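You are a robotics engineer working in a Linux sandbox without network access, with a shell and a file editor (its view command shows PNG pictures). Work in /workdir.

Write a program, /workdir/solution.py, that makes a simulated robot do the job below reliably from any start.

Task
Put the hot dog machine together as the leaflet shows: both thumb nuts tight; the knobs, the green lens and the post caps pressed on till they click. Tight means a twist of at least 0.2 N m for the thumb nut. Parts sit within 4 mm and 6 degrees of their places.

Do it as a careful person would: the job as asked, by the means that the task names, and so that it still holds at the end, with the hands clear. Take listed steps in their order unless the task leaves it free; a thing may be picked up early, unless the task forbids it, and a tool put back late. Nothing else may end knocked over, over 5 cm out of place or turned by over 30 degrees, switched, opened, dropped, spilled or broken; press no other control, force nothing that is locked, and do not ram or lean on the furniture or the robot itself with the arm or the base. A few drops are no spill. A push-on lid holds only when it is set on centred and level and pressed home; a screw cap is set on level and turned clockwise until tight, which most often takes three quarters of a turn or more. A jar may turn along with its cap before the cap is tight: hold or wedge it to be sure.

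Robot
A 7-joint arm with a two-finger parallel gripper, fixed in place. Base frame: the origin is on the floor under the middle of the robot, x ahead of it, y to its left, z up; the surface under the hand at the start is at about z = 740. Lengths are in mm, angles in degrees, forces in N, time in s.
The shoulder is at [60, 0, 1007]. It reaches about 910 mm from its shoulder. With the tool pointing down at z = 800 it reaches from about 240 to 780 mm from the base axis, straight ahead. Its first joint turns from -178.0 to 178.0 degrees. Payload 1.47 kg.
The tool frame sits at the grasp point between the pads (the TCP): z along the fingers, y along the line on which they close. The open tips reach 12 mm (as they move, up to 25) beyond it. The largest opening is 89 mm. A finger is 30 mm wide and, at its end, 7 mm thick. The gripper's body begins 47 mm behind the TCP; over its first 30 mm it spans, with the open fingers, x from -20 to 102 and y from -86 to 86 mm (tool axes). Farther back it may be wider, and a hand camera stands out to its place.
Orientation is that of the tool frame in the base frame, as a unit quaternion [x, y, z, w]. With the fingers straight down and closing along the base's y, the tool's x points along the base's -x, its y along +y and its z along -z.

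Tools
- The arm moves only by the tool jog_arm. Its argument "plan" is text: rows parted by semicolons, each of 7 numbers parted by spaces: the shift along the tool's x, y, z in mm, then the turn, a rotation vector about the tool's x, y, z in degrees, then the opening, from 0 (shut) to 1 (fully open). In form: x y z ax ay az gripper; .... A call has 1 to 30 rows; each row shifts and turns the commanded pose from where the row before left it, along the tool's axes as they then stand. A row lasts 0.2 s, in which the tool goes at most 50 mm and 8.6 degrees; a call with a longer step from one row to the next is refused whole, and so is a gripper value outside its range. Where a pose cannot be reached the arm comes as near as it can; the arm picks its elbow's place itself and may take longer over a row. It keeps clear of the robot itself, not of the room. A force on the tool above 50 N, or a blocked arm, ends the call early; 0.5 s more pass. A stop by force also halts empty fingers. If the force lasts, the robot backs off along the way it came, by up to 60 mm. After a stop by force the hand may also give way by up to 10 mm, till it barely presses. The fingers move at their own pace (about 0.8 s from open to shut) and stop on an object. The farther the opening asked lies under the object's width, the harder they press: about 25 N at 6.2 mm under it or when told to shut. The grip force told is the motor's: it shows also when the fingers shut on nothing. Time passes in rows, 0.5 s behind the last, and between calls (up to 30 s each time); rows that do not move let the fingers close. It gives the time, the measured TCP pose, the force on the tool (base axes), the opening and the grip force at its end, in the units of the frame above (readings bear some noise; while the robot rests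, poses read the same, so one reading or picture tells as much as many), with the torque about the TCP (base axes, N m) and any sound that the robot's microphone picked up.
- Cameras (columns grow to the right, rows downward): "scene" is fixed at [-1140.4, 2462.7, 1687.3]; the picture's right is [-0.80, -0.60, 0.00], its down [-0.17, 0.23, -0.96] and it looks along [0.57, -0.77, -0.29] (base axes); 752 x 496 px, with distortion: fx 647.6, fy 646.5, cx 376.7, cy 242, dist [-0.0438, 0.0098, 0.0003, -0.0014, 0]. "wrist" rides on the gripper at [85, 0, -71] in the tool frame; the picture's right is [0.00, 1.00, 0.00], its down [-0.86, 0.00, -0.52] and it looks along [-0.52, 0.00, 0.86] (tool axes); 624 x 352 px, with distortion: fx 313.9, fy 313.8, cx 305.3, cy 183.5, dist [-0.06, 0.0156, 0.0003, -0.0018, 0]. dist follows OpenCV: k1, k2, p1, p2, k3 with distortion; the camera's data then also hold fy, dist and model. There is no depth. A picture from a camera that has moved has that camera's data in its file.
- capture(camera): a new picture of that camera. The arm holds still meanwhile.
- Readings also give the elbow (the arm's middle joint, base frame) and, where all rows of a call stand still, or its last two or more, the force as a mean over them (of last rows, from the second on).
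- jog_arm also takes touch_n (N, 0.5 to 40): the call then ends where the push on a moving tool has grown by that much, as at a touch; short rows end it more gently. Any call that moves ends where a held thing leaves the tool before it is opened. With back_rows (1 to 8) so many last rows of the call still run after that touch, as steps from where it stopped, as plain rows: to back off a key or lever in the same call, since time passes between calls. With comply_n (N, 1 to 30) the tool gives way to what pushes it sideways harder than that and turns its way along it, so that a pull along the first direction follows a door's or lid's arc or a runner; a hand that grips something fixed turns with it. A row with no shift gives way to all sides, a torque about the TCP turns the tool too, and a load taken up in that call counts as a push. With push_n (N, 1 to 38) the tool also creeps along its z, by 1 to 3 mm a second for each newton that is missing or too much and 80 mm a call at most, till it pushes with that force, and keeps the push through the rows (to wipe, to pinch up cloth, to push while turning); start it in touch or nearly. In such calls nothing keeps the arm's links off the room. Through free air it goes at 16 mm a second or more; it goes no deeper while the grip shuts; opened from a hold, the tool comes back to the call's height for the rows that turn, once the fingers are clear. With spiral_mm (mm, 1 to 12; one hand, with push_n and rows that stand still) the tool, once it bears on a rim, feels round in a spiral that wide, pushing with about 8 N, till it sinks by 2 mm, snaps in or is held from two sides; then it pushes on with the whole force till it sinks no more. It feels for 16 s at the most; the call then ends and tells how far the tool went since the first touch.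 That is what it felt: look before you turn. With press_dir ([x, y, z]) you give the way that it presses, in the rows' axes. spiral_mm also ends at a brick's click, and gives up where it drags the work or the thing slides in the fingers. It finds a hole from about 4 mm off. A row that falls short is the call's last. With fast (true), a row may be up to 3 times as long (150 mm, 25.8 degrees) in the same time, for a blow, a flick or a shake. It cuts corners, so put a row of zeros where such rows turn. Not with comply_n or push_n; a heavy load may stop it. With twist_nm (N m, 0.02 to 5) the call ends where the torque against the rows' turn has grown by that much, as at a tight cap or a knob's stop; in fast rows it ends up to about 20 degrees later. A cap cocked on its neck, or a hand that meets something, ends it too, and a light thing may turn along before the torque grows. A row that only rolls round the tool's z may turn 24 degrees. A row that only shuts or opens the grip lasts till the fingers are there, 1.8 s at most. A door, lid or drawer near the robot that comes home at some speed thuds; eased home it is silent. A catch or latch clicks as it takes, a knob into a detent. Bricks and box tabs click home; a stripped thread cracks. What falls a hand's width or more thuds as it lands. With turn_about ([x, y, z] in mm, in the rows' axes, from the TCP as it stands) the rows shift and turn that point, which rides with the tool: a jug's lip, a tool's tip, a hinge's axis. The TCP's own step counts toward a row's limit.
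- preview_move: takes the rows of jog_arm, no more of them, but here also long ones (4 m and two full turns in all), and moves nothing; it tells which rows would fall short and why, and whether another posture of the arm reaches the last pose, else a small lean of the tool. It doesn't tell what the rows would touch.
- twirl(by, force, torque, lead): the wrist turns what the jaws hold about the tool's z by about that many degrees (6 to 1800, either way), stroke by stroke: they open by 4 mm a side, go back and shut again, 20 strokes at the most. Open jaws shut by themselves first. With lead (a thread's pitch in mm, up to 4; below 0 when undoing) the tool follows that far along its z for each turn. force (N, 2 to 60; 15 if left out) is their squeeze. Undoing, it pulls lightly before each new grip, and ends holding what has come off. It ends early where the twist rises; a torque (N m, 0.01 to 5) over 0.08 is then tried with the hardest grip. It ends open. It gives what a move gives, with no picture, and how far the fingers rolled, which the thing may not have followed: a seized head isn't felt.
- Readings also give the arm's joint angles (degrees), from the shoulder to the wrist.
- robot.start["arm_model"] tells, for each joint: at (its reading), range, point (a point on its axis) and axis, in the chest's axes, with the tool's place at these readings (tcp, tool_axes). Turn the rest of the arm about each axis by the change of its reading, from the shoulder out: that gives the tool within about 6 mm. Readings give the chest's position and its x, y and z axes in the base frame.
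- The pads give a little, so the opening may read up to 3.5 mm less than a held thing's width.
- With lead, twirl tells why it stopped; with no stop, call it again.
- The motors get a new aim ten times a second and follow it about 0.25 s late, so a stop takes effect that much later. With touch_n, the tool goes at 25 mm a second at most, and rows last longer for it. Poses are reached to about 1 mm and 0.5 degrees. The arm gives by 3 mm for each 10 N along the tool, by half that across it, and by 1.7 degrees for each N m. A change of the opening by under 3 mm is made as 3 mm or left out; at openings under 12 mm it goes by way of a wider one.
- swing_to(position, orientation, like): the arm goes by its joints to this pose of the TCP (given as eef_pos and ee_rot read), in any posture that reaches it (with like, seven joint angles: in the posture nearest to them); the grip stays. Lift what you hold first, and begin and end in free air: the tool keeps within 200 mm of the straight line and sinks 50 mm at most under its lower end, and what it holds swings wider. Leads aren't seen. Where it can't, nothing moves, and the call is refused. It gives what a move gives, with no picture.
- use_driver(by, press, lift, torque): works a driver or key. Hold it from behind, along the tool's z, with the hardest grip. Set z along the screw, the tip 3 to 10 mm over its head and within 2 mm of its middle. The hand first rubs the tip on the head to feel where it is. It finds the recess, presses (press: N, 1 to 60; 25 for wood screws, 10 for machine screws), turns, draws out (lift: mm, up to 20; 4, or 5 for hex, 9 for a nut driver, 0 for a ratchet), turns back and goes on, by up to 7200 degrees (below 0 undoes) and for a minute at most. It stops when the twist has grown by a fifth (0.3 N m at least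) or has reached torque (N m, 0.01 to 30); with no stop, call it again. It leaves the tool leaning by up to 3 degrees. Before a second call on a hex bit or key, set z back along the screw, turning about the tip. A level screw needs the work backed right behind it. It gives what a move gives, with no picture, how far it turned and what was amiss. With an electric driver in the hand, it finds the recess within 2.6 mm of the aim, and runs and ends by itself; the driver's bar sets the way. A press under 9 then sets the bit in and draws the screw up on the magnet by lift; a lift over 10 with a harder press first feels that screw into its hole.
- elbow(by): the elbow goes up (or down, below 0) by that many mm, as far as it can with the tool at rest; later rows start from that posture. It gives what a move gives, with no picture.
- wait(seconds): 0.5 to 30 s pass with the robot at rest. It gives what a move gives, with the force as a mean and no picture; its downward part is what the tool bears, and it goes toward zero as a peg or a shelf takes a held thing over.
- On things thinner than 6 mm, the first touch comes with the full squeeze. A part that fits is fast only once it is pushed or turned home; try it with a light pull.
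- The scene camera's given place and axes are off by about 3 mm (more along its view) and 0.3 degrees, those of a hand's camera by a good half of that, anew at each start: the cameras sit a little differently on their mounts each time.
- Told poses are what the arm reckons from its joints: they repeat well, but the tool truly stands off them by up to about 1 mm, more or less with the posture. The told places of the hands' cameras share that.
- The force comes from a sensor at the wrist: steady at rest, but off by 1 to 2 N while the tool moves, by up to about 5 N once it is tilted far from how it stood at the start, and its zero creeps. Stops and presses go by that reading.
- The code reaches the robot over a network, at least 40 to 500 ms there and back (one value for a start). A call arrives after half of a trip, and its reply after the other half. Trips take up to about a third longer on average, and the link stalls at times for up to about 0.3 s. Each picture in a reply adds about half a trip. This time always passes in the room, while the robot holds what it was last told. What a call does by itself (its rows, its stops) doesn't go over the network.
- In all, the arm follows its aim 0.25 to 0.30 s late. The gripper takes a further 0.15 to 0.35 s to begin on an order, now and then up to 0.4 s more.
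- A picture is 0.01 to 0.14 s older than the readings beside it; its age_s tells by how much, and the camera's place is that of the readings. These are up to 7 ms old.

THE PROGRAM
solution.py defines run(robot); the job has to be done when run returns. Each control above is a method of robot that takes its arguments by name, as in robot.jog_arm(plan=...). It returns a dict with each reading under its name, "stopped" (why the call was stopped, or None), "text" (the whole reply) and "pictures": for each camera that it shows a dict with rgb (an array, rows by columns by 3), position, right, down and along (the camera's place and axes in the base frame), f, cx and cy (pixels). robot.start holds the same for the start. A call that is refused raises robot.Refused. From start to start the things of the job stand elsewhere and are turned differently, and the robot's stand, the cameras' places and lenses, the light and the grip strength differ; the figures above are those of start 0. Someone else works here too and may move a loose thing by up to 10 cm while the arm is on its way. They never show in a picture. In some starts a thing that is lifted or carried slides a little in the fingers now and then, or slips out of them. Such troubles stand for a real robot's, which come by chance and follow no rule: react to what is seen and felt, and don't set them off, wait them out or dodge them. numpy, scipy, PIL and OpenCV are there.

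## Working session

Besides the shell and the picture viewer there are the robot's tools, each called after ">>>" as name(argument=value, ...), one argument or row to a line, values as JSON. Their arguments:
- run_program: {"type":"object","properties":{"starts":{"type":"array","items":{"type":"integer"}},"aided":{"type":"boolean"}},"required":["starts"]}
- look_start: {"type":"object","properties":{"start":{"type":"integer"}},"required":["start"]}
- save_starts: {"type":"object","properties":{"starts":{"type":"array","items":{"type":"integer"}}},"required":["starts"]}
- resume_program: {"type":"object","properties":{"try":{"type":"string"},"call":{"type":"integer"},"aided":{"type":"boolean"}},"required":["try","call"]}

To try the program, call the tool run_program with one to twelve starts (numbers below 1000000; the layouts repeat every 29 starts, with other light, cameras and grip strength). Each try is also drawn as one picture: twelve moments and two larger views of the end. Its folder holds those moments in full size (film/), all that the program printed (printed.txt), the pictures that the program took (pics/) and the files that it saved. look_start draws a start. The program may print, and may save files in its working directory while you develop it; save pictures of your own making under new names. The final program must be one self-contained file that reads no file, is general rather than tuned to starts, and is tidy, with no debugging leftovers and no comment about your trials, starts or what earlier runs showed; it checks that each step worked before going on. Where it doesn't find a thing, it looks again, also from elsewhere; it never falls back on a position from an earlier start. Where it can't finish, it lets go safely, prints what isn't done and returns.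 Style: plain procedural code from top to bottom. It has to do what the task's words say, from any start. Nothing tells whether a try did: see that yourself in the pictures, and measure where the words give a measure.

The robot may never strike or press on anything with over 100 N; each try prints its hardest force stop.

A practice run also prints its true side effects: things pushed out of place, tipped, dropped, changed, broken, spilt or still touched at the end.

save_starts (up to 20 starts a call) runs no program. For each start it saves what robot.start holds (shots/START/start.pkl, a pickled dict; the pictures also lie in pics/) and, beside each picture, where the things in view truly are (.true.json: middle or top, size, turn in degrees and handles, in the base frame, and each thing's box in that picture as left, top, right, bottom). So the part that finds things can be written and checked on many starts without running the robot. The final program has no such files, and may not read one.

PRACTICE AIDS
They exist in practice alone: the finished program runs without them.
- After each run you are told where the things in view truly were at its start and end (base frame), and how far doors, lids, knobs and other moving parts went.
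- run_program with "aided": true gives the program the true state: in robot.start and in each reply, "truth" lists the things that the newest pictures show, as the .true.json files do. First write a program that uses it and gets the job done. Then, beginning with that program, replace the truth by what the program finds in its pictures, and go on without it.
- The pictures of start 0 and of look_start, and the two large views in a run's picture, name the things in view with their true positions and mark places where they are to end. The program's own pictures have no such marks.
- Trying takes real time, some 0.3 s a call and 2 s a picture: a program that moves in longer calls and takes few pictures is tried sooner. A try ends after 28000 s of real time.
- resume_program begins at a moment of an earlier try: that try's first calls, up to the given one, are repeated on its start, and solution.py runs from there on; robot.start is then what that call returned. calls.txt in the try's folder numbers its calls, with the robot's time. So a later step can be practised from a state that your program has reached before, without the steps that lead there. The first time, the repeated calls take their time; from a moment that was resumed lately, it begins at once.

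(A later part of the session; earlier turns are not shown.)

>>> run_program(
  starts=[0,1,3,4,23,24],
  aided=true,
)

```text
start 0: the program ran to its end; ended at 412 s after 203 calls; force stops 0; side effects: none; picture: runs/014_start0/film.png
truly, at the start (base frame, mm): hot dog machine middle [375.0, 118.0, 800.0], turned -90.0 degrees; grease tray middle [410.0, -187.0, 753.0], turned -177.0 degrees; steel roller middle [368.0, 511.0, 764.0], turned -1.0 degrees; steel roller middle [367.0, 469.0, 764.0], turned -1.0 degrees; steel roller middle [365.0, 425.0, 764.0], turned -1.0 degrees; steel roller middle [364.0, 379.0, 764.0], turned -1.0 degrees; steel roller middle [363.0, 335.0, 764.0], turned -1.0 degrees; bearing strip middle [413.0, 700.0, 754.0], turned 80.0 degrees; bearing cover middle [404.0, -323.0, 751.0], turned -86.0 degrees; guard post middle [583.0, 334.0, 823.0], turned 96.0 degrees; bearing strip middle [349.0, 600.0, 754.0], turned 88.0 degrees; bearing cover middle [380.0, -388.0, 751.0], turned -90.0 degrees; guard post middle [624.0, -38.0, 823.0], turned -84.0 degrees; guard pane middle [606.0, 148.0, 804.0], turned -84.0 degrees; thumb nut middle [558.0, -469.0, 747.0], turned 118.0 degrees; heat knob middle [671.0, -139.0, 750.0], turned 147.0 degrees
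truly, at the end (base frame, mm): hot dog machine middle [375.0, 118.0, 800.0], turned -90.0 degrees; grease tray middle [408.0, 116.0, 803.0], turned -90.0 degrees; steel roller middle [368.0, 511.0, 764.0], turned -1.0 degrees; steel roller middle [367.0, 469.0, 764.0], turned -1.0 degrees; steel roller middle [365.0, 425.0, 764.0], turned -1.0 degrees; steel roller middle [364.0, 379.0, 764.0], turned -1.0 degrees; steel roller middle [363.0, 335.0, 764.0], turned -1.0 degrees; bearing strip middle [472.0, 718.0, 754.0], turned 77.0 degrees; bearing cover middle [404.0, -323.0, 751.0], turned -86.0 degrees; guard post middle [583.0, 334.0, 823.0], turned 96.0 degrees; bearing strip middle [408.0, 253.0, 829.0], turned 90.0 degrees; bearing cover middle [380.0, -388.0, 751.0], turned -90.0 degrees; guard post middle [624.0, -38.0, 823.0], turned -84.0 degrees; guard pane middle [606.0, 148.0, 804.0], turned -84.0 degrees; heat knob middle [671.0, -139.0, 750.0], turned 147.0 degrees; lamp lens middle [467.0, 575.0, 747.0], turned -85.0 degrees
Trying again: the fingers missed the strip
Trying again: the fingers met something beside the strip
Trying again: the fingers met something beside the strip
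Trying again: the fingers met something beside the strip
Trying again: the fingers missed the strip
Trying again: the fingers missed the strip
Trying again: the fingers missed the strip
Not done: strip
done 2 calls 203 pics 51 cpu 84

start 1: the program ran to its end; ended at 348 s after 176 calls; force stops 0; side effects: none; picture: runs/014_start1/film.png
truly, at the start (base frame, mm): hot dog machine middle [408.0, -46.0, 800.0], turned 94.0 degrees; grease tray middle [399.0, -339.0, 753.0], turned 1.0 degrees; steel roller middle [397.0, 368.0, 764.0], turned 1.0 degrees; steel roller middle [397.0, 326.0, 764.0], turned 1.0 degrees; steel roller middle [398.0, 282.0, 764.0], turned 1.0 degrees; steel roller middle [398.0, 236.0, 764.0], turned 1.0 degrees; steel roller middle [399.0, 192.0, 764.0], turned 1.0 degrees; bearing strip middle [350.0, 424.0, 754.0], turned -89.0 degrees; bearing cover middle [416.0, -474.0, 751.0], turned -88.0 degrees; guard post middle [591.0, 142.0, 823.0], turned 91.0 degrees; bearing strip middle [434.0, 519.0, 754.0], turned 132.0 degrees; bearing cover middle [376.0, -535.0, 751.0], turned -90.0 degrees; guard post middle [595.0, -232.0, 823.0], turned -89.0 degrees; guard pane middle [595.0, -45.0, 804.0], turned -89.0 degrees; thumb nut middle [556.0, -447.0, 747.0], turned 153.0 degrees; heat knob middle [695.0, -106.0, 750.0], turned 62.0 degrees
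truly, at the end (base frame, mm): hot dog machine middle [408.0, -46.0, 800.0], turned 94.0 degrees; grease tray middle [377.0, -47.0, 803.0], turned -86.0 degrees; steel roller middle [397.0, 368.0, 764.0], turned 1.0 degrees; steel roller middle [397.0, 326.0, 764.0], turned 1.0 degrees; steel roller middle [377.0, -48.0, 835.0], turned -86.0 degrees; steel roller middle [412.0, -45.0, 835.0], turned -86.0 degrees; steel roller middle [448.0, -42.0, 835.0], turned -86.0 degrees; bearing strip middle [366.0, 86.0, 829.0], turned -86.0 degrees; bearing cover middle [416.0, -474.0, 751.0], turned -88.0 degrees; guard post middle [591.0, 142.0, 823.0], turned 91.0 degrees; bearing strip middle [387.0, -183.0, 829.0], turned 94.0 degrees; bearing cover middle [376.0, -535.0, 751.0], turned -90.0 degrees; guard post middle [595.0, -232.0, 823.0], turned -89.0 degrees; guard pane middle [595.0, -45.0, 804.0], turned -89.0 degrees; thumb nut middle [556.0, -447.0, 747.0], turned 153.0 degrees; heat knob middle [695.0, -106.0, 750.0], turned 62.0 degrees
ution.py", line 852, in look_above
    go_to(hover)
    ~~~~~^^^^^^^
  File "solution.py", line 374, in go_to
    swing(goal)
    ~~~~~^^^^^^
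  File "solution.py", line 314, in swing
    now.reply = now.robot.swing_to(position=goal[:3, 3].tolist(), orientation=Rotation.from_matrix(goal[:3, :3]).as_quat().tolist(),
                ~~~~~~~~~~~~~~~~~~^^^^^^^^^^^^^^^^^^^^^^^^^^^^^^^^^^^^^^^^^^^^^^^^^^^^^^^^^^^^^^^^^^^^^^^^^^^^^^^^^^^^^^^^^^^^^^^^^^
                                   like=[float(angle) for angle in like])
                                   ^^^^^^^^^^^^^^^^^^^^^^^^^^^^^^^^^^^^^^
  File "solution.py", line 1096, in g
    r=f(**kw);NCALL[0]+=1
    return self._answer()
           ~~~~~~~~~~~~^^
Refused: it found no way there; nothing moved

done 6 calls 175 pics 47 cpu 76

start 3: the program ran to its end; ended at 255 s after 135 calls; force stops 0; side effects: none; picture: runs/014_start3/film.png
truly, at the start (base frame, mm): hot dog machine middle [399.0, 1.0, 800.0], turned -89.0 degrees; grease tray middle [408.0, -282.0, 753.0], turned -1.0 degrees; steel roller middle [403.0, 416.0, 764.0], turned 1.0 degrees; steel roller middle [403.0, 374.0, 764.0], turned 1.0 degrees; steel roller middle [403.0, 330.0, 764.0], turned 1.0 degrees; steel roller middle [404.0, 284.0, 764.0], turned 1.0 degrees; steel roller middle [404.0, 240.0, 764.0], turned 1.0 degrees; bearing strip middle [354.0, 496.0, 754.0], turned 88.0 degrees; bearing cover middle [374.0, -408.0, 751.0], turned -93.0 degrees; guard post middle [572.0, 148.0, 823.0], turned 93.0 degrees; bearing strip middle [353.0, 568.0, 754.0], turned 113.0 degrees; bearing cover middle [373.0, -486.0, 751.0], turned -92.0 degrees; guard post middle [591.0, -226.0, 823.0], turned -87.0 degrees; guard pane middle [584.0, -39.0, 804.0], turned -87.0 degrees; thumb nut middle [796.0, -248.0, 747.0], turned 29.0 degrees; heat knob middle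 [555.0, -420.0, 750.0], turned -3.0 degrees
truly, at the end (base frame, mm): hot dog machine middle [399.0, 1.0, 800.0], turned -89.0 degrees; grease tray middle [433.0, 5.0, 803.0], turned -90.0 degrees; steel roller middle [403.0, 416.0, 764.0], turned 1.0 degrees; steel roller middle [403.0, 374.0, 764.0], turned 1.0 degrees; steel roller middle [403.0, 330.0, 764.0], turned 1.0 degrees; steel roller middle [404.0, 284.0, 764.0], turned 1.0 degrees; steel roller middle [360.0, 3.0, 835.0], turned -89.0 degrees; bearing strip middle [433.0, -134.0, 829.0], turned 91.0 degrees; bearing cover middle [374.0, -408.0, 751.0], turned -93.0 degrees; guard post middle [572.0, 148.0, 823.0], turned 93.0 degrees; bearing strip middle [430.0, 137.0, 829.0], turned 91.0 degrees; bearing cover middle [373.0, -486.0, 751.0], turned -92.0 degrees; guard post middle [591.0, -226.0, 823.0], turned -87.0 degrees; guard pane middle [584.0, -39.0, 804.0], turned -87.0 degrees; heat knob middle [555.0, -420.0, 750.0], turned -3.0 degrees; post cap middle [679.0, -60.0, 748.0], turned -105.0 degrees
ution.py", line 852, in look_above
    go_to(hover)
    ~~~~~^^^^^^^
  File "solution.py", line 374, in go_to
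    swing(goal)
    ~~~~~^^^^^^
  File "solution.py", line 314, in swing
    now.reply = now.robot.swing_to(position=goal[:3, 3].tolist(), orientation=Rotation.from_matrix(goal[:3, :3]).as_quat().tolist(),
                ~~~~~~~~~~~~~~~~~~^^^^^^^^^^^^^^^^^^^^^^^^^^^^^^^^^^^^^^^^^^^^^^^^^^^^^^^^^^^^^^^^^^^^^^^^^^^^^^^^^^^^^^^^^^^^^^^^^^
                                   like=[float(angle) for angle in like])
                                   ^^^^^^^^^^^^^^^^^^^^^^^^^^^^^^^^^^^^^^
  File "solution.py", line 1096, in g
    r=f(**kw);NCALL[0]+=1
    return self._answer()
           ~~~~~~~~~~~~^^
Refused: it found no way there; nothing moved

done 4 calls 134 pics 37 cpu 74

start 4: the program ran to its end; ended at 617 s after 327 calls; force stops 0; side effects: none; picture: runs/014_start4/film.png
truly, at the start (base frame, mm): hot dog machine middle [424.0, 8.0, 800.0], turned -94.0 degrees; grease tray middle [381.0, -274.0, 753.0], turned 4.0 degrees; steel roller middle [472.0, 410.0, 764.0], turned -1.0 degrees; steel roller middle [472.0, 368.0, 764.0], turned -1.0 degrees; steel roller middle [471.0, 324.0, 764.0], turned -1.0 degrees; steel roller middle [470.0, 278.0, 764.0], turned -1.0 degrees; steel roller middle [470.0, 234.0, 764.0], turned -1.0 degrees; bearing strip middle [398.0, 484.0, 754.0], turned -97.0 degrees; bearing cover middle [397.0, -408.0, 751.0], turned -96.0 degrees; guard post middle [626.0, 179.0, 823.0], turned 88.0 degrees; bearing strip middle [475.0, 558.0, 754.0], turned 99.0 degrees; bearing cover middle [350.0, -502.0, 751.0], turned -79.0 degrees; guard post middle [612.0, -194.0, 823.0], turned -92.0 degrees; guard pane middle [621.0, -8.0, 804.0], turned -92.0 degrees; thumb nut middle [394.0, -577.0, 747.0],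 turned -49.0 degrees; heat knob middle [572.0, -469.0, 750.0], turned 162.0 degrees
truly, at the end (base frame, mm): hot dog machine middle [424.0, 8.0, 800.0], turned -94.0 degrees; grease tray middle [457.0, 6.0, 803.0], turned 85.0 degrees; steel roller middle [527.0, 1.0, 835.0], turned 85.0 degrees; steel roller middle [492.0, 4.0, 835.0], turned 86.0 degrees; steel roller middle [456.0, 7.0, 835.0], turned 86.0 degrees; steel roller middle [420.0, 10.0, 835.0], turned 86.0 degrees; steel roller middle [384.0, 13.0, 835.0], turned 86.0 degrees; bearing strip middle [445.0, -129.0, 829.0], turned -95.0 degrees; bearing cover middle [432.0, -270.0, 751.0], turned -116.0 degrees; guard post middle [626.0, 179.0, 823.0], turned 88.0 degrees; bearing strip middle [467.0, 141.0, 829.0], turned 86.0 degrees; bearing cover middle [350.0, -502.0, 751.0], turned -79.0 degrees; guard post middle [612.0, -194.0, 823.0], turned -92.0 degrees; guard pane middle [621.0, -8.0, 804.0], turned -92.0 degrees; thumb nut middle [394.0, -577.0, 747.0], turned -49.0 degrees; post cap middle [322.0, -596.0, 748.0], turned -16.0 degrees
Not done: cover
done 8 calls 327 pics 79 cpu 85

start 23: the program ran to its end; ended at 280 s after 149 calls; force stops 0; side effects: none; picture: runs/014_start23/film.png
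truly, at the start (base frame, mm): hot dog machine middle [375.0, 194.0, 800.0], turned -92.0 degrees; grease tray middle [355.0, -80.0, 753.0], turned 0.0 degrees; steel roller middle [386.0, 612.0, 764.0], turned -1.0 degrees; steel roller middle [385.0, 570.0, 764.0], turned -1.0 degrees; steel roller middle [465.0, 524.0, 763.0], turned -2.0 degrees; steel roller middle [383.0, 480.0, 764.0], turned -1.0 degrees; steel roller middle [382.0, 436.0, 764.0], turned -1.0 degrees; bearing strip middle [383.0, 693.0, 754.0], turned -92.0 degrees; bearing cover middle [706.0, -224.0, 751.0], turned -121.0 degrees; guard post middle [585.0, 330.0, 823.0], turned 85.0 degrees; bearing strip middle [310.0, 766.0, 754.0], turned 117.0 degrees; bearing cover middle [341.0, -353.0, 751.0], turned 64.0 degrees; guard post middle [554.0, -43.0, 823.0], turned -95.0 degrees; guard pane middle [572.0, 144.0, 804.0], turned -95.0 degrees; thumb nut middle [551.0, -214.0, 747.0], turned -68.0 degrees; heat knob middle [679.0, 5.0, 750.0], turned -68.0 degrees
truly, at the end (base frame, mm): hot dog machine middle [375.0, 194.0, 800.0], turned -92.0 degrees; grease tray middle [407.0, 194.0, 803.0], turned 87.0 degrees; steel roller middle [386.0, 612.0, 764.0], turned -1.0 degrees; steel roller middle [385.0, 570.0, 764.0], turned -1.0 degrees; steel roller middle [465.0, 524.0, 763.0], turned -2.0 degrees; steel roller middle [383.0, 480.0, 764.0], turned -1.0 degrees; steel roller middle [382.0, 436.0, 764.0], turned -1.0 degrees; bearing strip middle [384.0, 701.0, 754.0], turned -93.0 degrees; bearing cover middle [706.0, -224.0, 751.0], turned -121.0 degrees; guard post middle [585.0, 330.0, 823.0], turned 85.0 degrees; bearing strip middle [310.0, 771.0, 754.0], turned 117.0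 degrees; bearing cover middle [341.0, -353.0, 751.0], turned 64.0 degrees; guard pane middle [572.0, 144.0, 804.0], turned -95.0 degrees; thumb nut middle [551.0, -214.0, 747.0], turned -68.0 degrees; heat knob middle [679.0, 5.0, 750.0], turned -68.0 degrees; post cap middle [423.0, -214.0, 748.0], turned 115.0 degrees
Trying again: the fingers met something beside the strip
Trying again: the fingers met something beside the strip
Trying again: the fingers met something beside the strip
Trying again: the fingers met something beside the strip
Trying again: the fingers met something beside the strip
Trying again: the fingers met something beside the strip
Trying again: the fingers met something beside the strip
Not done: strip
done 1 calls 149 pics 36 cpu 74

start 24: the program ran to its end; ended at 98 s after 46 calls; force stops 0; side effects: none; picture: runs/014_start24/film.png
truly, at the start (base frame, mm): hot dog machine middle [368.0, 196.0, 800.0], turned -95.0 degrees; grease tray middle [340.0, -87.0, 753.0], turned -4.0 degrees; steel roller middle [344.0, 604.0, 764.0], turned 3.0 degrees; steel roller middle [346.0, 562.0, 764.0], turned 3.0 degrees; steel roller middle [348.0, 518.0, 764.0], turned 3.0 degrees; steel roller middle [350.0, 472.0, 764.0], turned 3.0 degrees; steel roller middle [353.0, 428.0, 764.0], turned 3.0 degrees; bearing strip middle [395.0, 765.0, 754.0], turned -94.0 degrees; bearing cover middle [330.0, -213.0, 751.0], turned -90.0 degrees; guard post middle [592.0, 407.0, 823.0], turned 86.0 degrees; bearing strip middle [461.0, 696.0, 754.0], turned -72.0 degrees; bearing cover middle [271.0, -380.0, 751.0], turned -23.0 degrees; guard post middle [564.0, 35.0, 823.0], turned -94.0 degrees; guard pane middle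 [580.0, 221.0, 804.0], turned -94.0 degrees; thumb nut middle [510.0, -127.0, 747.0], turned -156.0 degrees; heat knob middle [399.0, -407.0, 750.0], turned 11.0 degrees
truly, at the end (base frame, mm): hot dog machine middle [368.0, 196.0, 800.0], turned -95.0 degrees; grease tray middle [340.0, -87.0, 753.0], turned -4.0 degrees; steel roller middle [344.0, 604.0, 764.0], turned 3.0 degrees; steel roller middle [346.0, 562.0, 764.0], turned 3.0 degrees; steel roller middle [348.0, 518.0, 764.0], turned 3.0 degrees; steel roller middle [350.0, 472.0, 764.0], turned 3.0 degrees; steel roller middle [353.0, 428.0, 764.0], turned 3.0 degrees; bearing strip middle [395.0, 765.0, 754.0], turned -94.0 degrees; bearing cover middle [330.0, -213.0, 751.0], turned -90.0 degrees; guard post middle [592.0, 407.0, 823.0], turned 86.0 degrees; bearing strip middle [461.0, 696.0, 754.0], turned -72.0 degrees; bearing cover middle [271.0, -380.0, 751.0], turned -23.0 degrees; guard post middle [564.0, 35.0, 823.0], turned -94.0 degrees; guard pane middle [580.0, 221.0, 804.0], turned -94.0 degrees; thumb nut middle [510.0, -127.0, 747.0], turned -156.0 degrees; post cap middle [572.0, -375.0, 748.0], turned -115.0 degrees
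solution.py", line 732, in look_from
    go_to(pose)
    ~~~~~^^^^^^
  File "solution.py", line 374, in go_to
    swing(goal)
    ~~~~~^^^^^^
  File "solution.py", line 314, in swing
    now.reply = now.robot.swing_to(position=goal[:3, 3].tolist(), orientation=Rotation.from_matrix(goal[:3, :3]).as_quat().tolist(),
                ~~~~~~~~~~~~~~~~~~^^^^^^^^^^^^^^^^^^^^^^^^^^^^^^^^^^^^^^^^^^^^^^^^^^^^^^^^^^^^^^^^^^^^^^^^^^^^^^^^^^^^^^^^^^^^^^^^^^
                                   like=[float(angle) for angle in like])
                                   ^^^^^^^^^^^^^^^^^^^^^^^^^^^^^^^^^^^^^^
  File "solution.py", line 1096, in g
    r=f(**kw);NCALL[0]+=1
    return self._answer()
           ~~~~~~~~~~~~^^
Refused: it found no way there; nothing moved

done 0 calls 45 pics 16 cpu 63
```

```bash
cd /workdir && ls && wc -l src/*.py && cat build.sh && cat src/a_shapes.py
```

```text
__pycache__
base.py
body.py
build.sh
dev.py
geo.py
mont.py
off.py
pics
prep.py
runs
shots
solution.py
src
start0
t1.py
t10.py
t11.py
t12.py
t13.py
t14.py
t15.py
t16.py
t17.py
t18.py
t19.py
t2.py
t20.py
t21.py
t22.py
t23.py
t24.py
t3.py
t4.py
t5.py
t6.py
t7.py
t8.py
t9.py
tmp
trial.py
tw.py
zlog.py
  217 src/a_shapes.py
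  159 src/b_arm.py
  106 src/c_fit.py
  150 src/d_find.py
   92 src/e_plan.py
  112 src/f_survey.py
  246 src/g_steps.py
 1082 total
#!/bin/bash
cd /workdir; if [ "$1" = final ]; then cat src/[a-y]_*.py > solution.py; else cat src/[a-y]_*.py zlog.py $1 > solution.py; fi; python3 -m py_compile solution.py && wc -l solution.py
"""Puts the hot dog machine together in the order of its leaflet, by the wrist camera and by touch.

Lengths are in mm, angles in degrees, and a pose is a 4 x 4 matrix in the base frame.
"""
from itertools import product
from types import SimpleNamespace

import cv2
import numpy as np
from scipy.spatial.transform import Rotation

TABLE = 740.0
SHOULDER = np.array([60.0, 0.0, 1007.0])
FULL_OPENING = 89.0
CAMERA = np.array([85.0, 0.0, -71.0])

now = SimpleNamespace()


# ---------------------------------------------------------------- poses

def shift(x=0.0, y=0.0, z=0.0):
    pose = np.eye(4)
    pose[:3, 3] = x, y, z
    return pose


def turn(x=0.0, y=0.0, z=0.0):
    pose = np.eye(4)
    pose[:3, :3] = cv2.Rodrigues(np.radians([x, y, z]))[0]
    return pose


def frame(x=0.0, y=0.0, z=0.0, yaw=0.0):
    return shift(x, y, z) @ turn(z=yaw)


def step_pose(step):
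    return shift(*step[:3]) @ turn(*step[3:])


def step_between(start, end):
    """Shift and rotation vector that lead from one pose to another, in the first one's axes."""
    change = np.linalg.inv(start) @ end
    return np.r_[change[:3, 3], Rotation.from_matrix(change[:3, :3]).as_rotvec(degrees=True)]


def moved(pose, points):
    return points @ pose[:3, :3].T + pose[:3, 3]


def yaw_of(pose):
    return np.degrees(np.arctan2(pose[1, 0], pose[0, 0]))


def wrapped(angle):
    return (angle + 180) % 360 - 180


def bearing(point):
    """Direction of a point as seen from the shoulder."""
    return np.degrees(np.arctan2(point[1] - SHOULDER[1], point[0] - SHOULDER[0]))


def apart(a, b):
    return np.linalg.norm(a[:2, 3] - b[:2, 3])


def downward(side, pitch=0.0, roll=0.0):
    """Fingers down with the camera toward side; pitch swings the fingers toward the camera's side."""
    return turn(z=side) @ turn(x=180) @ turn(y=pitch) @ turn(x=roll)


# ---------------------------------------------------------------- shapes
# A shape is a list of solids (axis, low corner, high corner): boxes have no axis, cylinders have one.

def box(x0, x1, y0, y1, z0, z1):
    corners = np.array([[x0, y0, z0], [x1, y1, z1]], float)
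    return None, corners.min(0), corners.max(0)


def peg(radius, z0, z1, x=0.0, y=0.0):
    return (2,) + box(x - radius, x + radius, y - radius, y + radius, z0, z1)[1:]


def rod(radius, x0, x1):
    return (0,) + box(x0, x1, -radius, radius, -radius, radius)[1:]


def walls(outer, inner, z0, z1):
    """Four walls between two rectangles, each given as x0, x1, y0, y1."""
    return [box(outer[0], inner[0], outer[2], outer[3], z0, z1), box(inner[1], outer[1], outer[2], outer[3], z0, z1),
            box(inner[0], inner[1], outer[2], inner[2], z0, z1), box(inner[0], inner[1], inner[3], outer[3], z0, z1)]


def square(x, y, half):
    return x - half, x + half, y - half, y + half


def machine_shape():
    """The origin lies on the table under the middle of the well, and the front panel toward -y."""
    shape = [box(-165, 165, -160, -95, 4, 54.2), box(-125, 125, -95, 95, 4, 50), peg(4, 54.2, 62.6, 0, -138)]
    for s in (-1, 1):
        shape += walls((*sorted((s * 125, s * 165)), -95, 95), (*sorted((s * 128.8, s * 141.8)), -88.8, 88.8), 4, 85.2)
        shape += walls(square(s * 148, -113, 12), square(s * 148, -113, 8.5), 54.2, 75.3)
        shape += [box(-125, 125, s * 85.3, s * 95, 50, 75), peg(3, 85.2, 120.6, s * 150.6),
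                  peg(7.8, 54.2, 57, s * 60, -138), peg(2.9, 57, 68.5, s * 60, -138)]
    return shape


SHAPES = {
    'machine': machine_shape(),
    'tray': walls((-121, 121, -81, 81), (-118, 118, -78, 78), 0, 18) + [box(-38, 38, -6, 6, 2, 26)],
    'strip': [box(-88, 88, -6, 6, 0, 16)] + [box(max(x - 12.2, -88), min(x + 12.2, 88), -6, 6, 16, 28) for x in range(-90, 91, 36)],
    'roller': [rod(12, -107.5, 107.5), rod(4.5, -141, 141), rod(8, -128, -125), rod(8, 125, 128)],
    'cover': [box(-95, 95, -14, 8.5, 0, 23), box(-95, 95, 8.5, 28, 20, 23), peg(3.8, 23, 23)],
    'nut': [peg(13, 0, 14), peg(3.9, 14, 14)],
    'lens': [peg(8, 0, 15)],
    'knob': [peg(17, 0, 18), peg(11, 18, 20)],
    'post': [box(-8, 8, -8, 8, 0, 20), peg(9, 20, 150)],
    'pane': [box(-148, 148, -2, 2, 0, 112)],
    'cap': [peg(13, 0, 16)],
    'holder': [box(-205, 205, -18, 18, 0, 8), box(-75, 75, -24, 24, 0, 8)],
    'rack': [box(s * 66, s * 78, -119, 119, 0, 23) for s in (-1, 1)],
    'leaflet': [box(-215, 215, 0.46 * z, 135, z, z + 30) for z in range(0, 270, 30)],
    'stand': [peg(80, 0, 400)],
}
ROUND = ('nut', 'lens', 'knob', 'cap')


def tip_depth(opening):
    """How far the finger tips reach beyond the TCP."""
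    return np.interp(opening, [0, 13, 27, 40, 53, 70, 89], [24.5, 25, 25, 24.4, 22.4, 18.5, 12])


def hand_shape(opening):
    tip, pad = tip_depth(opening), opening / 2
    shape = [box(-38, 38, -max(56, pad + 42), max(56, pad + 42), -130, -47), box(38, 104, -22, 22, -105, -58),
             box(-60, -38, -20, 20, -115, -62), box(-65, 65, -65, 65, -260, -130)]
    for s in (-1, 1):
        shape += [box(-15, 15, s * pad, s * (pad + 7), tip - 38, tip), box(-11, 11, s * pad, s * (pad + 12.5), tip - 38, tip - 12),
                  box(-16, 16, s * (pad + 4), s * (pad + 24), -47, tip - 36)]
    return shape


def distance_to(shape, points):
    """How far each point is from the shape; below zero inside it."""
    nearest = np.full(len(points), np.inf)
    for axis, low, high in shape:
        half, offset = (high - low) / 2, np.abs(points - (low + high) / 2).T
        if axis is None:
            over = offset - half[:, None]
        else:
            over = np.array([offset[axis] - half[axis], np.hypot(offset[axis - 1], offset[axis - 2]) - half[axis - 1]])
        nearest = np.minimum(nearest, np.sqrt((np.maximum(over, 0) ** 2).sum(0)) + np.minimum(over.max(0), 0))
    return nearest


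def hidden(shape, points, eye, swell=-0.15):
    """Which points lie behind the shape as seen from the eye."""
    found = np.zeros(len(points), bool)
    for axis, low, high in shape:
        half = (high - low) / 2 + swell
        if half.min() <= 0:
            continue
        start, way = (points - (low + high) / 2) / half, (eye - points) / half + 1e-9
        ends = np.array([(-1 - start) / way, (1 - start) / way])
        enter, leave = ends.min(0).max(1), ends.max(0).min(1)
        if axis is not None:
            start, way = np.delete(start, axis, 1), np.delete(way, axis, 1)
            a, b, c = (way ** 2).sum(1), (start * way).sum(1), (start ** 2).sum(1) - 1
            root = np.sqrt(np.maximum(b * b - a * c, 0))
            enter, leave = np.maximum(enter, (-b - root) / a), np.minimum(leave, (-b + root) / a)
        found |= np.minimum(leave, 1) > np.maximum(enter, 0)
    return found


def edge_points(shape, eye):
    """Points on the edges and outlines that the eye sees, with the edge's direction at each."""
    units, rows = np.eye(3), []
    for axis, low, high in shape:
        middle, half = (low + high) / 2, (high - low) / 2
        for a in range(3) if axis is None else [axis]:
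            u, v, w = units[a], units[(a + 1) % 3], units[(a + 2) % 3]
            count = int(half[a] / 1.25)
            line = middle + np.outer((np.arange(count) + 0.5) / max(count, 1) * 2 - 1, u * half)
            if axis is None:
                rows += [(line + (s * v + t * w) * half, u, s * v, t * w) for s, t in product((-1, 1), repeat=2) if count > 1]
                continue
            radius = half @ v
            angle = np.linspace(0, 2 * np.pi, max(12, int(radius * 4)), endpoint=False)
            out = np.outer(np.cos(angle), v) + np.outer(np.sin(angle), w)
            rows += [(middle + s * u * half + radius * out, np.cross(u, out), s * u, 0 * u) for s in ((-1, 1) if half[a] else (1,))]
            sight = complex((eye - middle) @ v, (eye - middle) @ w)
            for s in (-1, 1) if abs(sight) > 1.1 * radius else ():
                graze = np.angle(sight) + s * np.arccos(radius / abs(sight))
                rows.append((line + radius * (np.cos(graze) * v + np.sin(graze) * w), u, 0 * u, 0 * u))
    points, along, one, other = (np.vstack([np.broadcast_to(row[i], row[0].shape) for row in rows]) for i in range(4))
    keep = ~hidden(shape, points, eye)
    for probe in (one - other, other - one, one + other):
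        keep &= (distance_to(shape, points + 0.3 * probe) > 0) | ~other.any(1)
    return points[keep], along[keep]


def skin_points(shape, spacing):
    """Points all over the surfaces of a shape."""
    clouds = []
    for axis, low, high in shape:
        unit = np.stack(np.meshgrid(*[np.linspace(-1, 1, int(size / spacing) + 2) for size in high - low]), -1).reshape(-1, 3)
        unit = unit[np.abs(unit).max(1) == 1]
        if axis is not None:
            across = np.arange(3) != axis
            unit[:, across] /= np.maximum(np.linalg.norm(unit[:, across], axis=1, keepdims=True), 1)
        clouds.append((low + high) / 2 + unit * (high - low) / 2)
    return np.vstack(clouds)
```

```bash
cd /workdir && cat src/b_arm.py src/c_fit.py
```

```text
# ---------------------------------------------------------------- arm

class Mishap(Exception):
    """A step did not go as it should."""


def tool_pose():
    pose = shift(*now.reply['eef_pos'])
    pose[:3, :3] = Rotation.from_quat(now.reply['ee_rot']).as_matrix()
    return pose


def jog(steps, **options):
    """Runs rows with the present grip and keeps track of the pose that the arm has been told."""
    for first in range(0, len(steps), 30):
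        rows = np.round(steps[first:first + 30], 3)
        plan = '; '.join(' '.join('%.3f' % value for value in (*row, now.grip / FULL_OPENING)) for row in rows)
        now.reply = now.robot.jog_arm(plan=plan, **options)
        now.clicked |= bool(now.reply.get('heard'))
        for row in rows:
            now.aim = now.aim @ step_pose(row)
        if now.reply['stopped'] or 'out of reach' in now.reply['text']:
            now.aim = tool_pose()
            return False
    return True


def follow(poses, stride=45.0, **options):
    """Goes through the poses in straight lines; tells whether it got to the last one."""
    steps, here = [], now.aim
    for goal in poses:
        whole = step_between(here, goal)
        count = int(max(np.linalg.norm(whole[:3]) / stride, np.linalg.norm(whole[3:]) / 8)) + 1
        for left in range(count, 0, -1):
            steps.append(step_between(here, goal) / left)
            here = here @ step_pose(steps[-1])
    return jog(steps, **options)


def move(poses, stride=45.0):
    if not follow(poses, stride):
        raise Mishap('the arm was stopped on its way')


def set_grip(opening):
    now.grip = min(opening, FULL_OPENING)
    jog([np.zeros(6)] * 2)


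def feel_down(depth, force=5.0, stride=3.0):
    """Goes straight down till something is felt; tells whether that happened."""
    start = now.aim
    if follow([shift(z=-depth) @ start], stride, touch_n=force):
        return False
    now.aim = shift(z=tool_pose()[2, 3] - start[2, 3]) @ start
    return True


def push_down(force, **options):
    """Presses straight down with a force; the hand stays where that leaves it."""
    axes = now.aim[:3, :3].copy()
    jog([np.zeros(6)] * 8, push_n=force, press_dir=(-axes[2]).tolist(), **options)
    now.aim = tool_pose()
    now.aim[:3, :3] = axes


def wrist_distance(pose):
    """How far the wrist's centre is from the shoulder with the tool at this pose."""
    out = pose[:3, 3] - 247 * pose[:3, 2] - SHOULDER
    crank = np.r_[out[:2], 0]
    crank -= (crank @ pose[:3, 2]) * pose[:3, 2]
    return np.linalg.norm(out - 76 * crank / np.linalg.norm(crank))


def wrist_roll(pose):
    """The camera's side, counted from straight outward."""
    return wrapped(yaw_of(pose) - bearing(pose[:3, 3] - 247 * pose[:3, 2]))


def in_reach(pose, spare=0.0):
    return 132 + spare < wrist_distance(pose) < 642 - spare and abs(wrist_roll(pose)) < 171 - spare / 2


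def drawn_in(pose):
    """The pose, shifted toward or away from the shoulder till the arm reaches it."""
    for _ in range(40):
        distance = wrist_distance(pose)
        if 132 < distance < 642:
            break
        pose = frame(yaw=bearing(pose[:3, 3])) @ shift(5 if distance < 300 else -5) @ frame(yaw=-bearing(pose[:3, 3])) @ pose
    return pose


def swing(goal):
    """Goes to a pose by the joints, with the elbow up and the wrist unwound."""
    like = [bearing(goal[:3, 3]), 0, 0, 90, 0, 90, -wrist_roll(goal)]
    now.reply = now.robot.swing_to(position=goal[:3, 3].tolist(), orientation=Rotation.from_matrix(goal[:3, :3]).as_quat().tolist(),
                                   like=[float(angle) for angle in like])
    now.aim = tool_pose() if now.reply['stopped'] else goal


# ---------------------------------------------------------------- free room

def hand_points(opening):
    shape = hand_shape(opening)
    fingers = [solid for solid in shape if solid[2][2] > -5]
    return np.vstack([skin_points(shape, 13), skin_points(fingers, 5)])


def clearance(pose, points, without=(), enough=15.0):
    """How near points that ride on the pose come to the things around, but for some things or kinds."""
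    points, nearest = moved(pose, points), enough
    for thing in now.things:
        if not any(other is thing or other == thing.kind for other in (*without, now.held)):
            shape, local = SHAPES[thing.kind], moved(np.linalg.inv(thing.pose), points)
            low, high = np.min([solid[1] for solid in shape], 0), np.max([solid[2] for solid in shape], 0)
            local = local[((local > low - nearest) & (local < high + nearest)).all(1)]
            if len(local):
                nearest = min(nearest, distance_to(shape, local).min())
    return nearest


def arc(start, goal, height):
    """Poses that rise, swing round the shoulder at the height, and come down at the goal."""
    ends = []
    for pose in (start, goal):
        side = bearing(pose[:3, 3] - 247 * pose[:3, 2]) + wrist_roll(pose)
        tilt = step_between(downward(side), pose)[3:]
        angle = bearing(pose[:3, 3])
        ends.append(np.r_[angle, np.linalg.norm(pose[:2, 3] - SHOULDER[:2]), angle + wrapped(side - wrist_roll(pose) - angle) + wrist_roll(pose), tilt])
    change = np.abs(ends[1] - ends[0])
    count = int(max(np.radians(change[0]) * max(ends[0][1], ends[1][1]) / 30, change[1] / 30, change[2:].max() / 7)) + 2
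    path = [shift(z=z - start[2, 3]) @ start for z in np.arange(start[2, 3], height, 30)[1:]]
    for angle, radius, side, *tilt in np.linspace(ends[0], ends[1], count):
        spot = moved(frame(*SHOULDER[:2], height, angle), np.array([radius, 0, 0]))
        path.append(shift(*spot) @ downward(side) @ turn(*tilt))
    down = [shift(z=z - goal[2, 3]) @ goal for z in np.arange(goal[2, 3], height, 30)[:0:-1]]
    return [drawn_in(pose) for pose in path], [drawn_in(pose) for pose in down] + [goal]


def travel(goal):
    """Takes the hand, and what it holds, to the goal by the lowest way that clears everything."""
    points = hand_points(now.reply['opening'])
    if now.held:
        points = np.vstack([points, moved(now.grasp, skin_points(SHAPES[now.held.kind], 8))])
    lowest = max(now.aim[2, 3], goal[2, 3])
    for height in np.arange(lowest, max(lowest + 1, 1180), 10):
        path, down = arc(now.aim, goal, height)
        if all(clearance(pose, points) > 12 for pose in path if pose[2, 3] > height - 0.1):
            break
    move(path + down)


def go_to(goal):
    """Takes the empty hand to the goal and sets the arm's posture there."""
    travel(goal)
    swing(goal)


# ---------------------------------------------------------------- pictures

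def take_view():
    picture = now.robot.capture(camera='wrist')['pictures']['wrist']
    return make_view(picture, tool_pose(), now.reply['opening'])


def make_view(picture, tool, opening):
    camera = shift(*picture['position'])
    camera[:3, :3] = Rotation.from_matrix(np.array([picture['right'], picture['down'], picture['along']]).T).as_matrix()
    image = cv2.GaussianBlur(np.asarray(picture['rgb'], np.float32), (0, 0), 0.6)
    return SimpleNamespace(image=image, camera=camera, tool=tool, opening=opening, focal=np.array([picture['f'], picture['fy']]),
                           centre=np.array([picture['cx'], picture['cy']]), bend=picture['dist'])


def eye_of(view):
    return (view.camera @ now.mount)[:3, 3]


def project(view, points, mount=None):
    """Where points show in the picture; those behind the camera or far aside land outside it."""
    local = moved(np.linalg.inv(view.camera @ (now.mount if mount is None else mount)), points)
    depth = np.maximum(local[..., 2], 1e-3)
    x, y = np.clip(local[..., 0] / depth, -1.6, 1.6), np.clip(local[..., 1] / depth, -1.2, 1.2)
    k1, k2, p1, p2 = view.bend[:4]
    r2 = x * x + y * y
    scale = 1 + k1 * r2 + k2 * r2 * r2
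    bent = np.stack([x * scale + 2 * p1 * x * y + p2 * (r2 + 2 * x * x), y * scale + 2 * p2 * x * y + p1 * (r2 + 2 * y * y)], -1)
    return bent * view.focal + view.centre


def sample(image, pixels, smooth=cv2.INTER_LINEAR):
    return cv2.remap(image, pixels.astype(np.float32), None, smooth, borderMode=cv2.BORDER_REPLICATE)


def in_sight(view, points, thing=None):
    """Which points are in the picture and hidden neither by the fingers nor by another thing."""
    pixels, eye = project(view, points), eye_of(view)
    seen = (pixels > 3).all(1) & (pixels < np.array(view.image.shape[1::-1]) - 4).all(1)
    screens = [(hand_shape(view.opening)[4:], view.tool, 0.0 if thing is now.held and thing else 1.5)]
    screens += [(SHAPES[other.kind], view.tool @ now.grasp if other is now.held else other.pose, -0.15)
                for other in now.things if other is not thing and other.kind not in ('stand', 'pane', 'rack')]
    for shape, pose, swell in screens:
        back = np.linalg.inv(pose)
        seen[seen] = ~hidden(shape, moved(back, points[seen]), moved(back, eye), swell)
    return seen


def match_edges(view, points, along, window):
    """The nearest clear edge in the picture across each point: its pixel, its normal and how clear it is."""
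    pixels = project(view, points)
    tangent = project(view, points + 0.5 * along) - pixels
    normal = tangent[:, ::-1] * [-1, 1] / (np.linalg.norm(tangent, axis=1, keepdims=True) + 1e-9)
    offsets = np.arange(-window - 1, window + 1.01, 0.25)
    profile = sample(view.image, pixels[:, None] + offsets[:, None] * normal[:, None], cv2.INTER_CUBIC)
    slope, offsets = profile[:, 4:] - profile[:, :-4], offsets[2:-2]
    total, count = slope.copy(), np.ones(len(points))
    for k in (-2, -1, 1, 2):
        same = (np.linalg.norm(np.roll(points, k, 0) - points, axis=1) < 3.3 * abs(k)) & ((np.roll(along, k, 0) * along).sum(1) > 0.8)
        total += np.roll(slope, k, 0) * same[:, None, None]
        count += same
    strength = np.linalg.norm(total, axis=2) / count[:, None]
    left, middle, right = strength[:, :-2], strength[:, 1:-1], strength[:, 2:]
    peaks = np.where((middle >= left) & (middle > right), middle, 0)
    best = np.arange(len(points)), (np.sqrt(peaks) * np.exp(-(offsets[1:-1] / window) ** 2)).argmax(1)
    fine = np.clip(0.5 * (left - right)[best] / ((left - 2 * middle + right)[best] - 1e-9), -0.5, 0.5)
    return pixels + normal * (offsets[1:-1][best[1]] + 0.25 * fine)[:, None], normal, np.clip(peaks[best] / 20, 0, 1)


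def fit(views, thing, spread, windows=(5, 3, 2, 1.5), start=None, near=None, mount_spread=np.zeros(6)):
    """The pose at which the thing's edges lie on those in the pictures, and the share of them that do.

    spread tells how far each of its six coordinates may be off, and mount_spread the same for the
    camera on its mount. With near, only the edges round that point count.
    """
    start = thing.pose if start is None else start
    spread = np.r_[spread, mount_spread]
    free, change, mount = np.flatnonzero(spread), np.zeros(12), now.mount
    for window in windows:
        pose, pairs = start @ step_pose(change[:6]), []
        for view in views:
            points, along = edge_points(SHAPES[thing.kind], moved(np.linalg.inv(pose), eye_of(view)))
            seen = in_sight(view, moved(pose, points), thing)
            if seen.sum() > 5:
                pixels, normal, weight = match_edges(view, moved(pose, points[seen]), along[seen] @ pose[:3, :3].T, window)
                focus = np.ones(seen.sum()) if near is None else np.exp(-(np.linalg.norm(moved(pose, points[seen]) - near, axis=1) / 130) ** 2)
                pairs.append((view, points[seen], pixels, normal, weight, focus))
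        if not pairs:
            return start, 0.0

        def misses(values):
            return np.concatenate([((project(view, moved(start @ step_pose(values[:6]), points), mount @ step_pose(values[6:])) - pixels) * normal).sum(1)
                                   for view, points, pixels, normal, _, _ in pairs])

        weight, focus = (np.concatenate([pair[i] for pair in pairs]) for i in (4, 5))
        for _ in range(3):
            miss = misses(change)
            slopes = np.array([(misses(change + 1e-3 * np.eye(12)[i]) - miss) / 1e-3 for i in free])
            trust = weight * focus / (1 + (4 * miss / window) ** 2)
            change[free] -= np.linalg.solve(slopes * trust @ slopes.T + np.diag(spread[free] ** -2.0),
                                            slopes @ (trust * miss) + change[free] / spread[free] ** 2)
        now.mount = mount @ step_pose(change[6:])
    on_edge = (np.abs(misses(change)) < 0.8) & (weight > 0.25)
    return start @ step_pose(change[:6]), (on_edge * focus).sum() / max(focus.sum(), 15)
```

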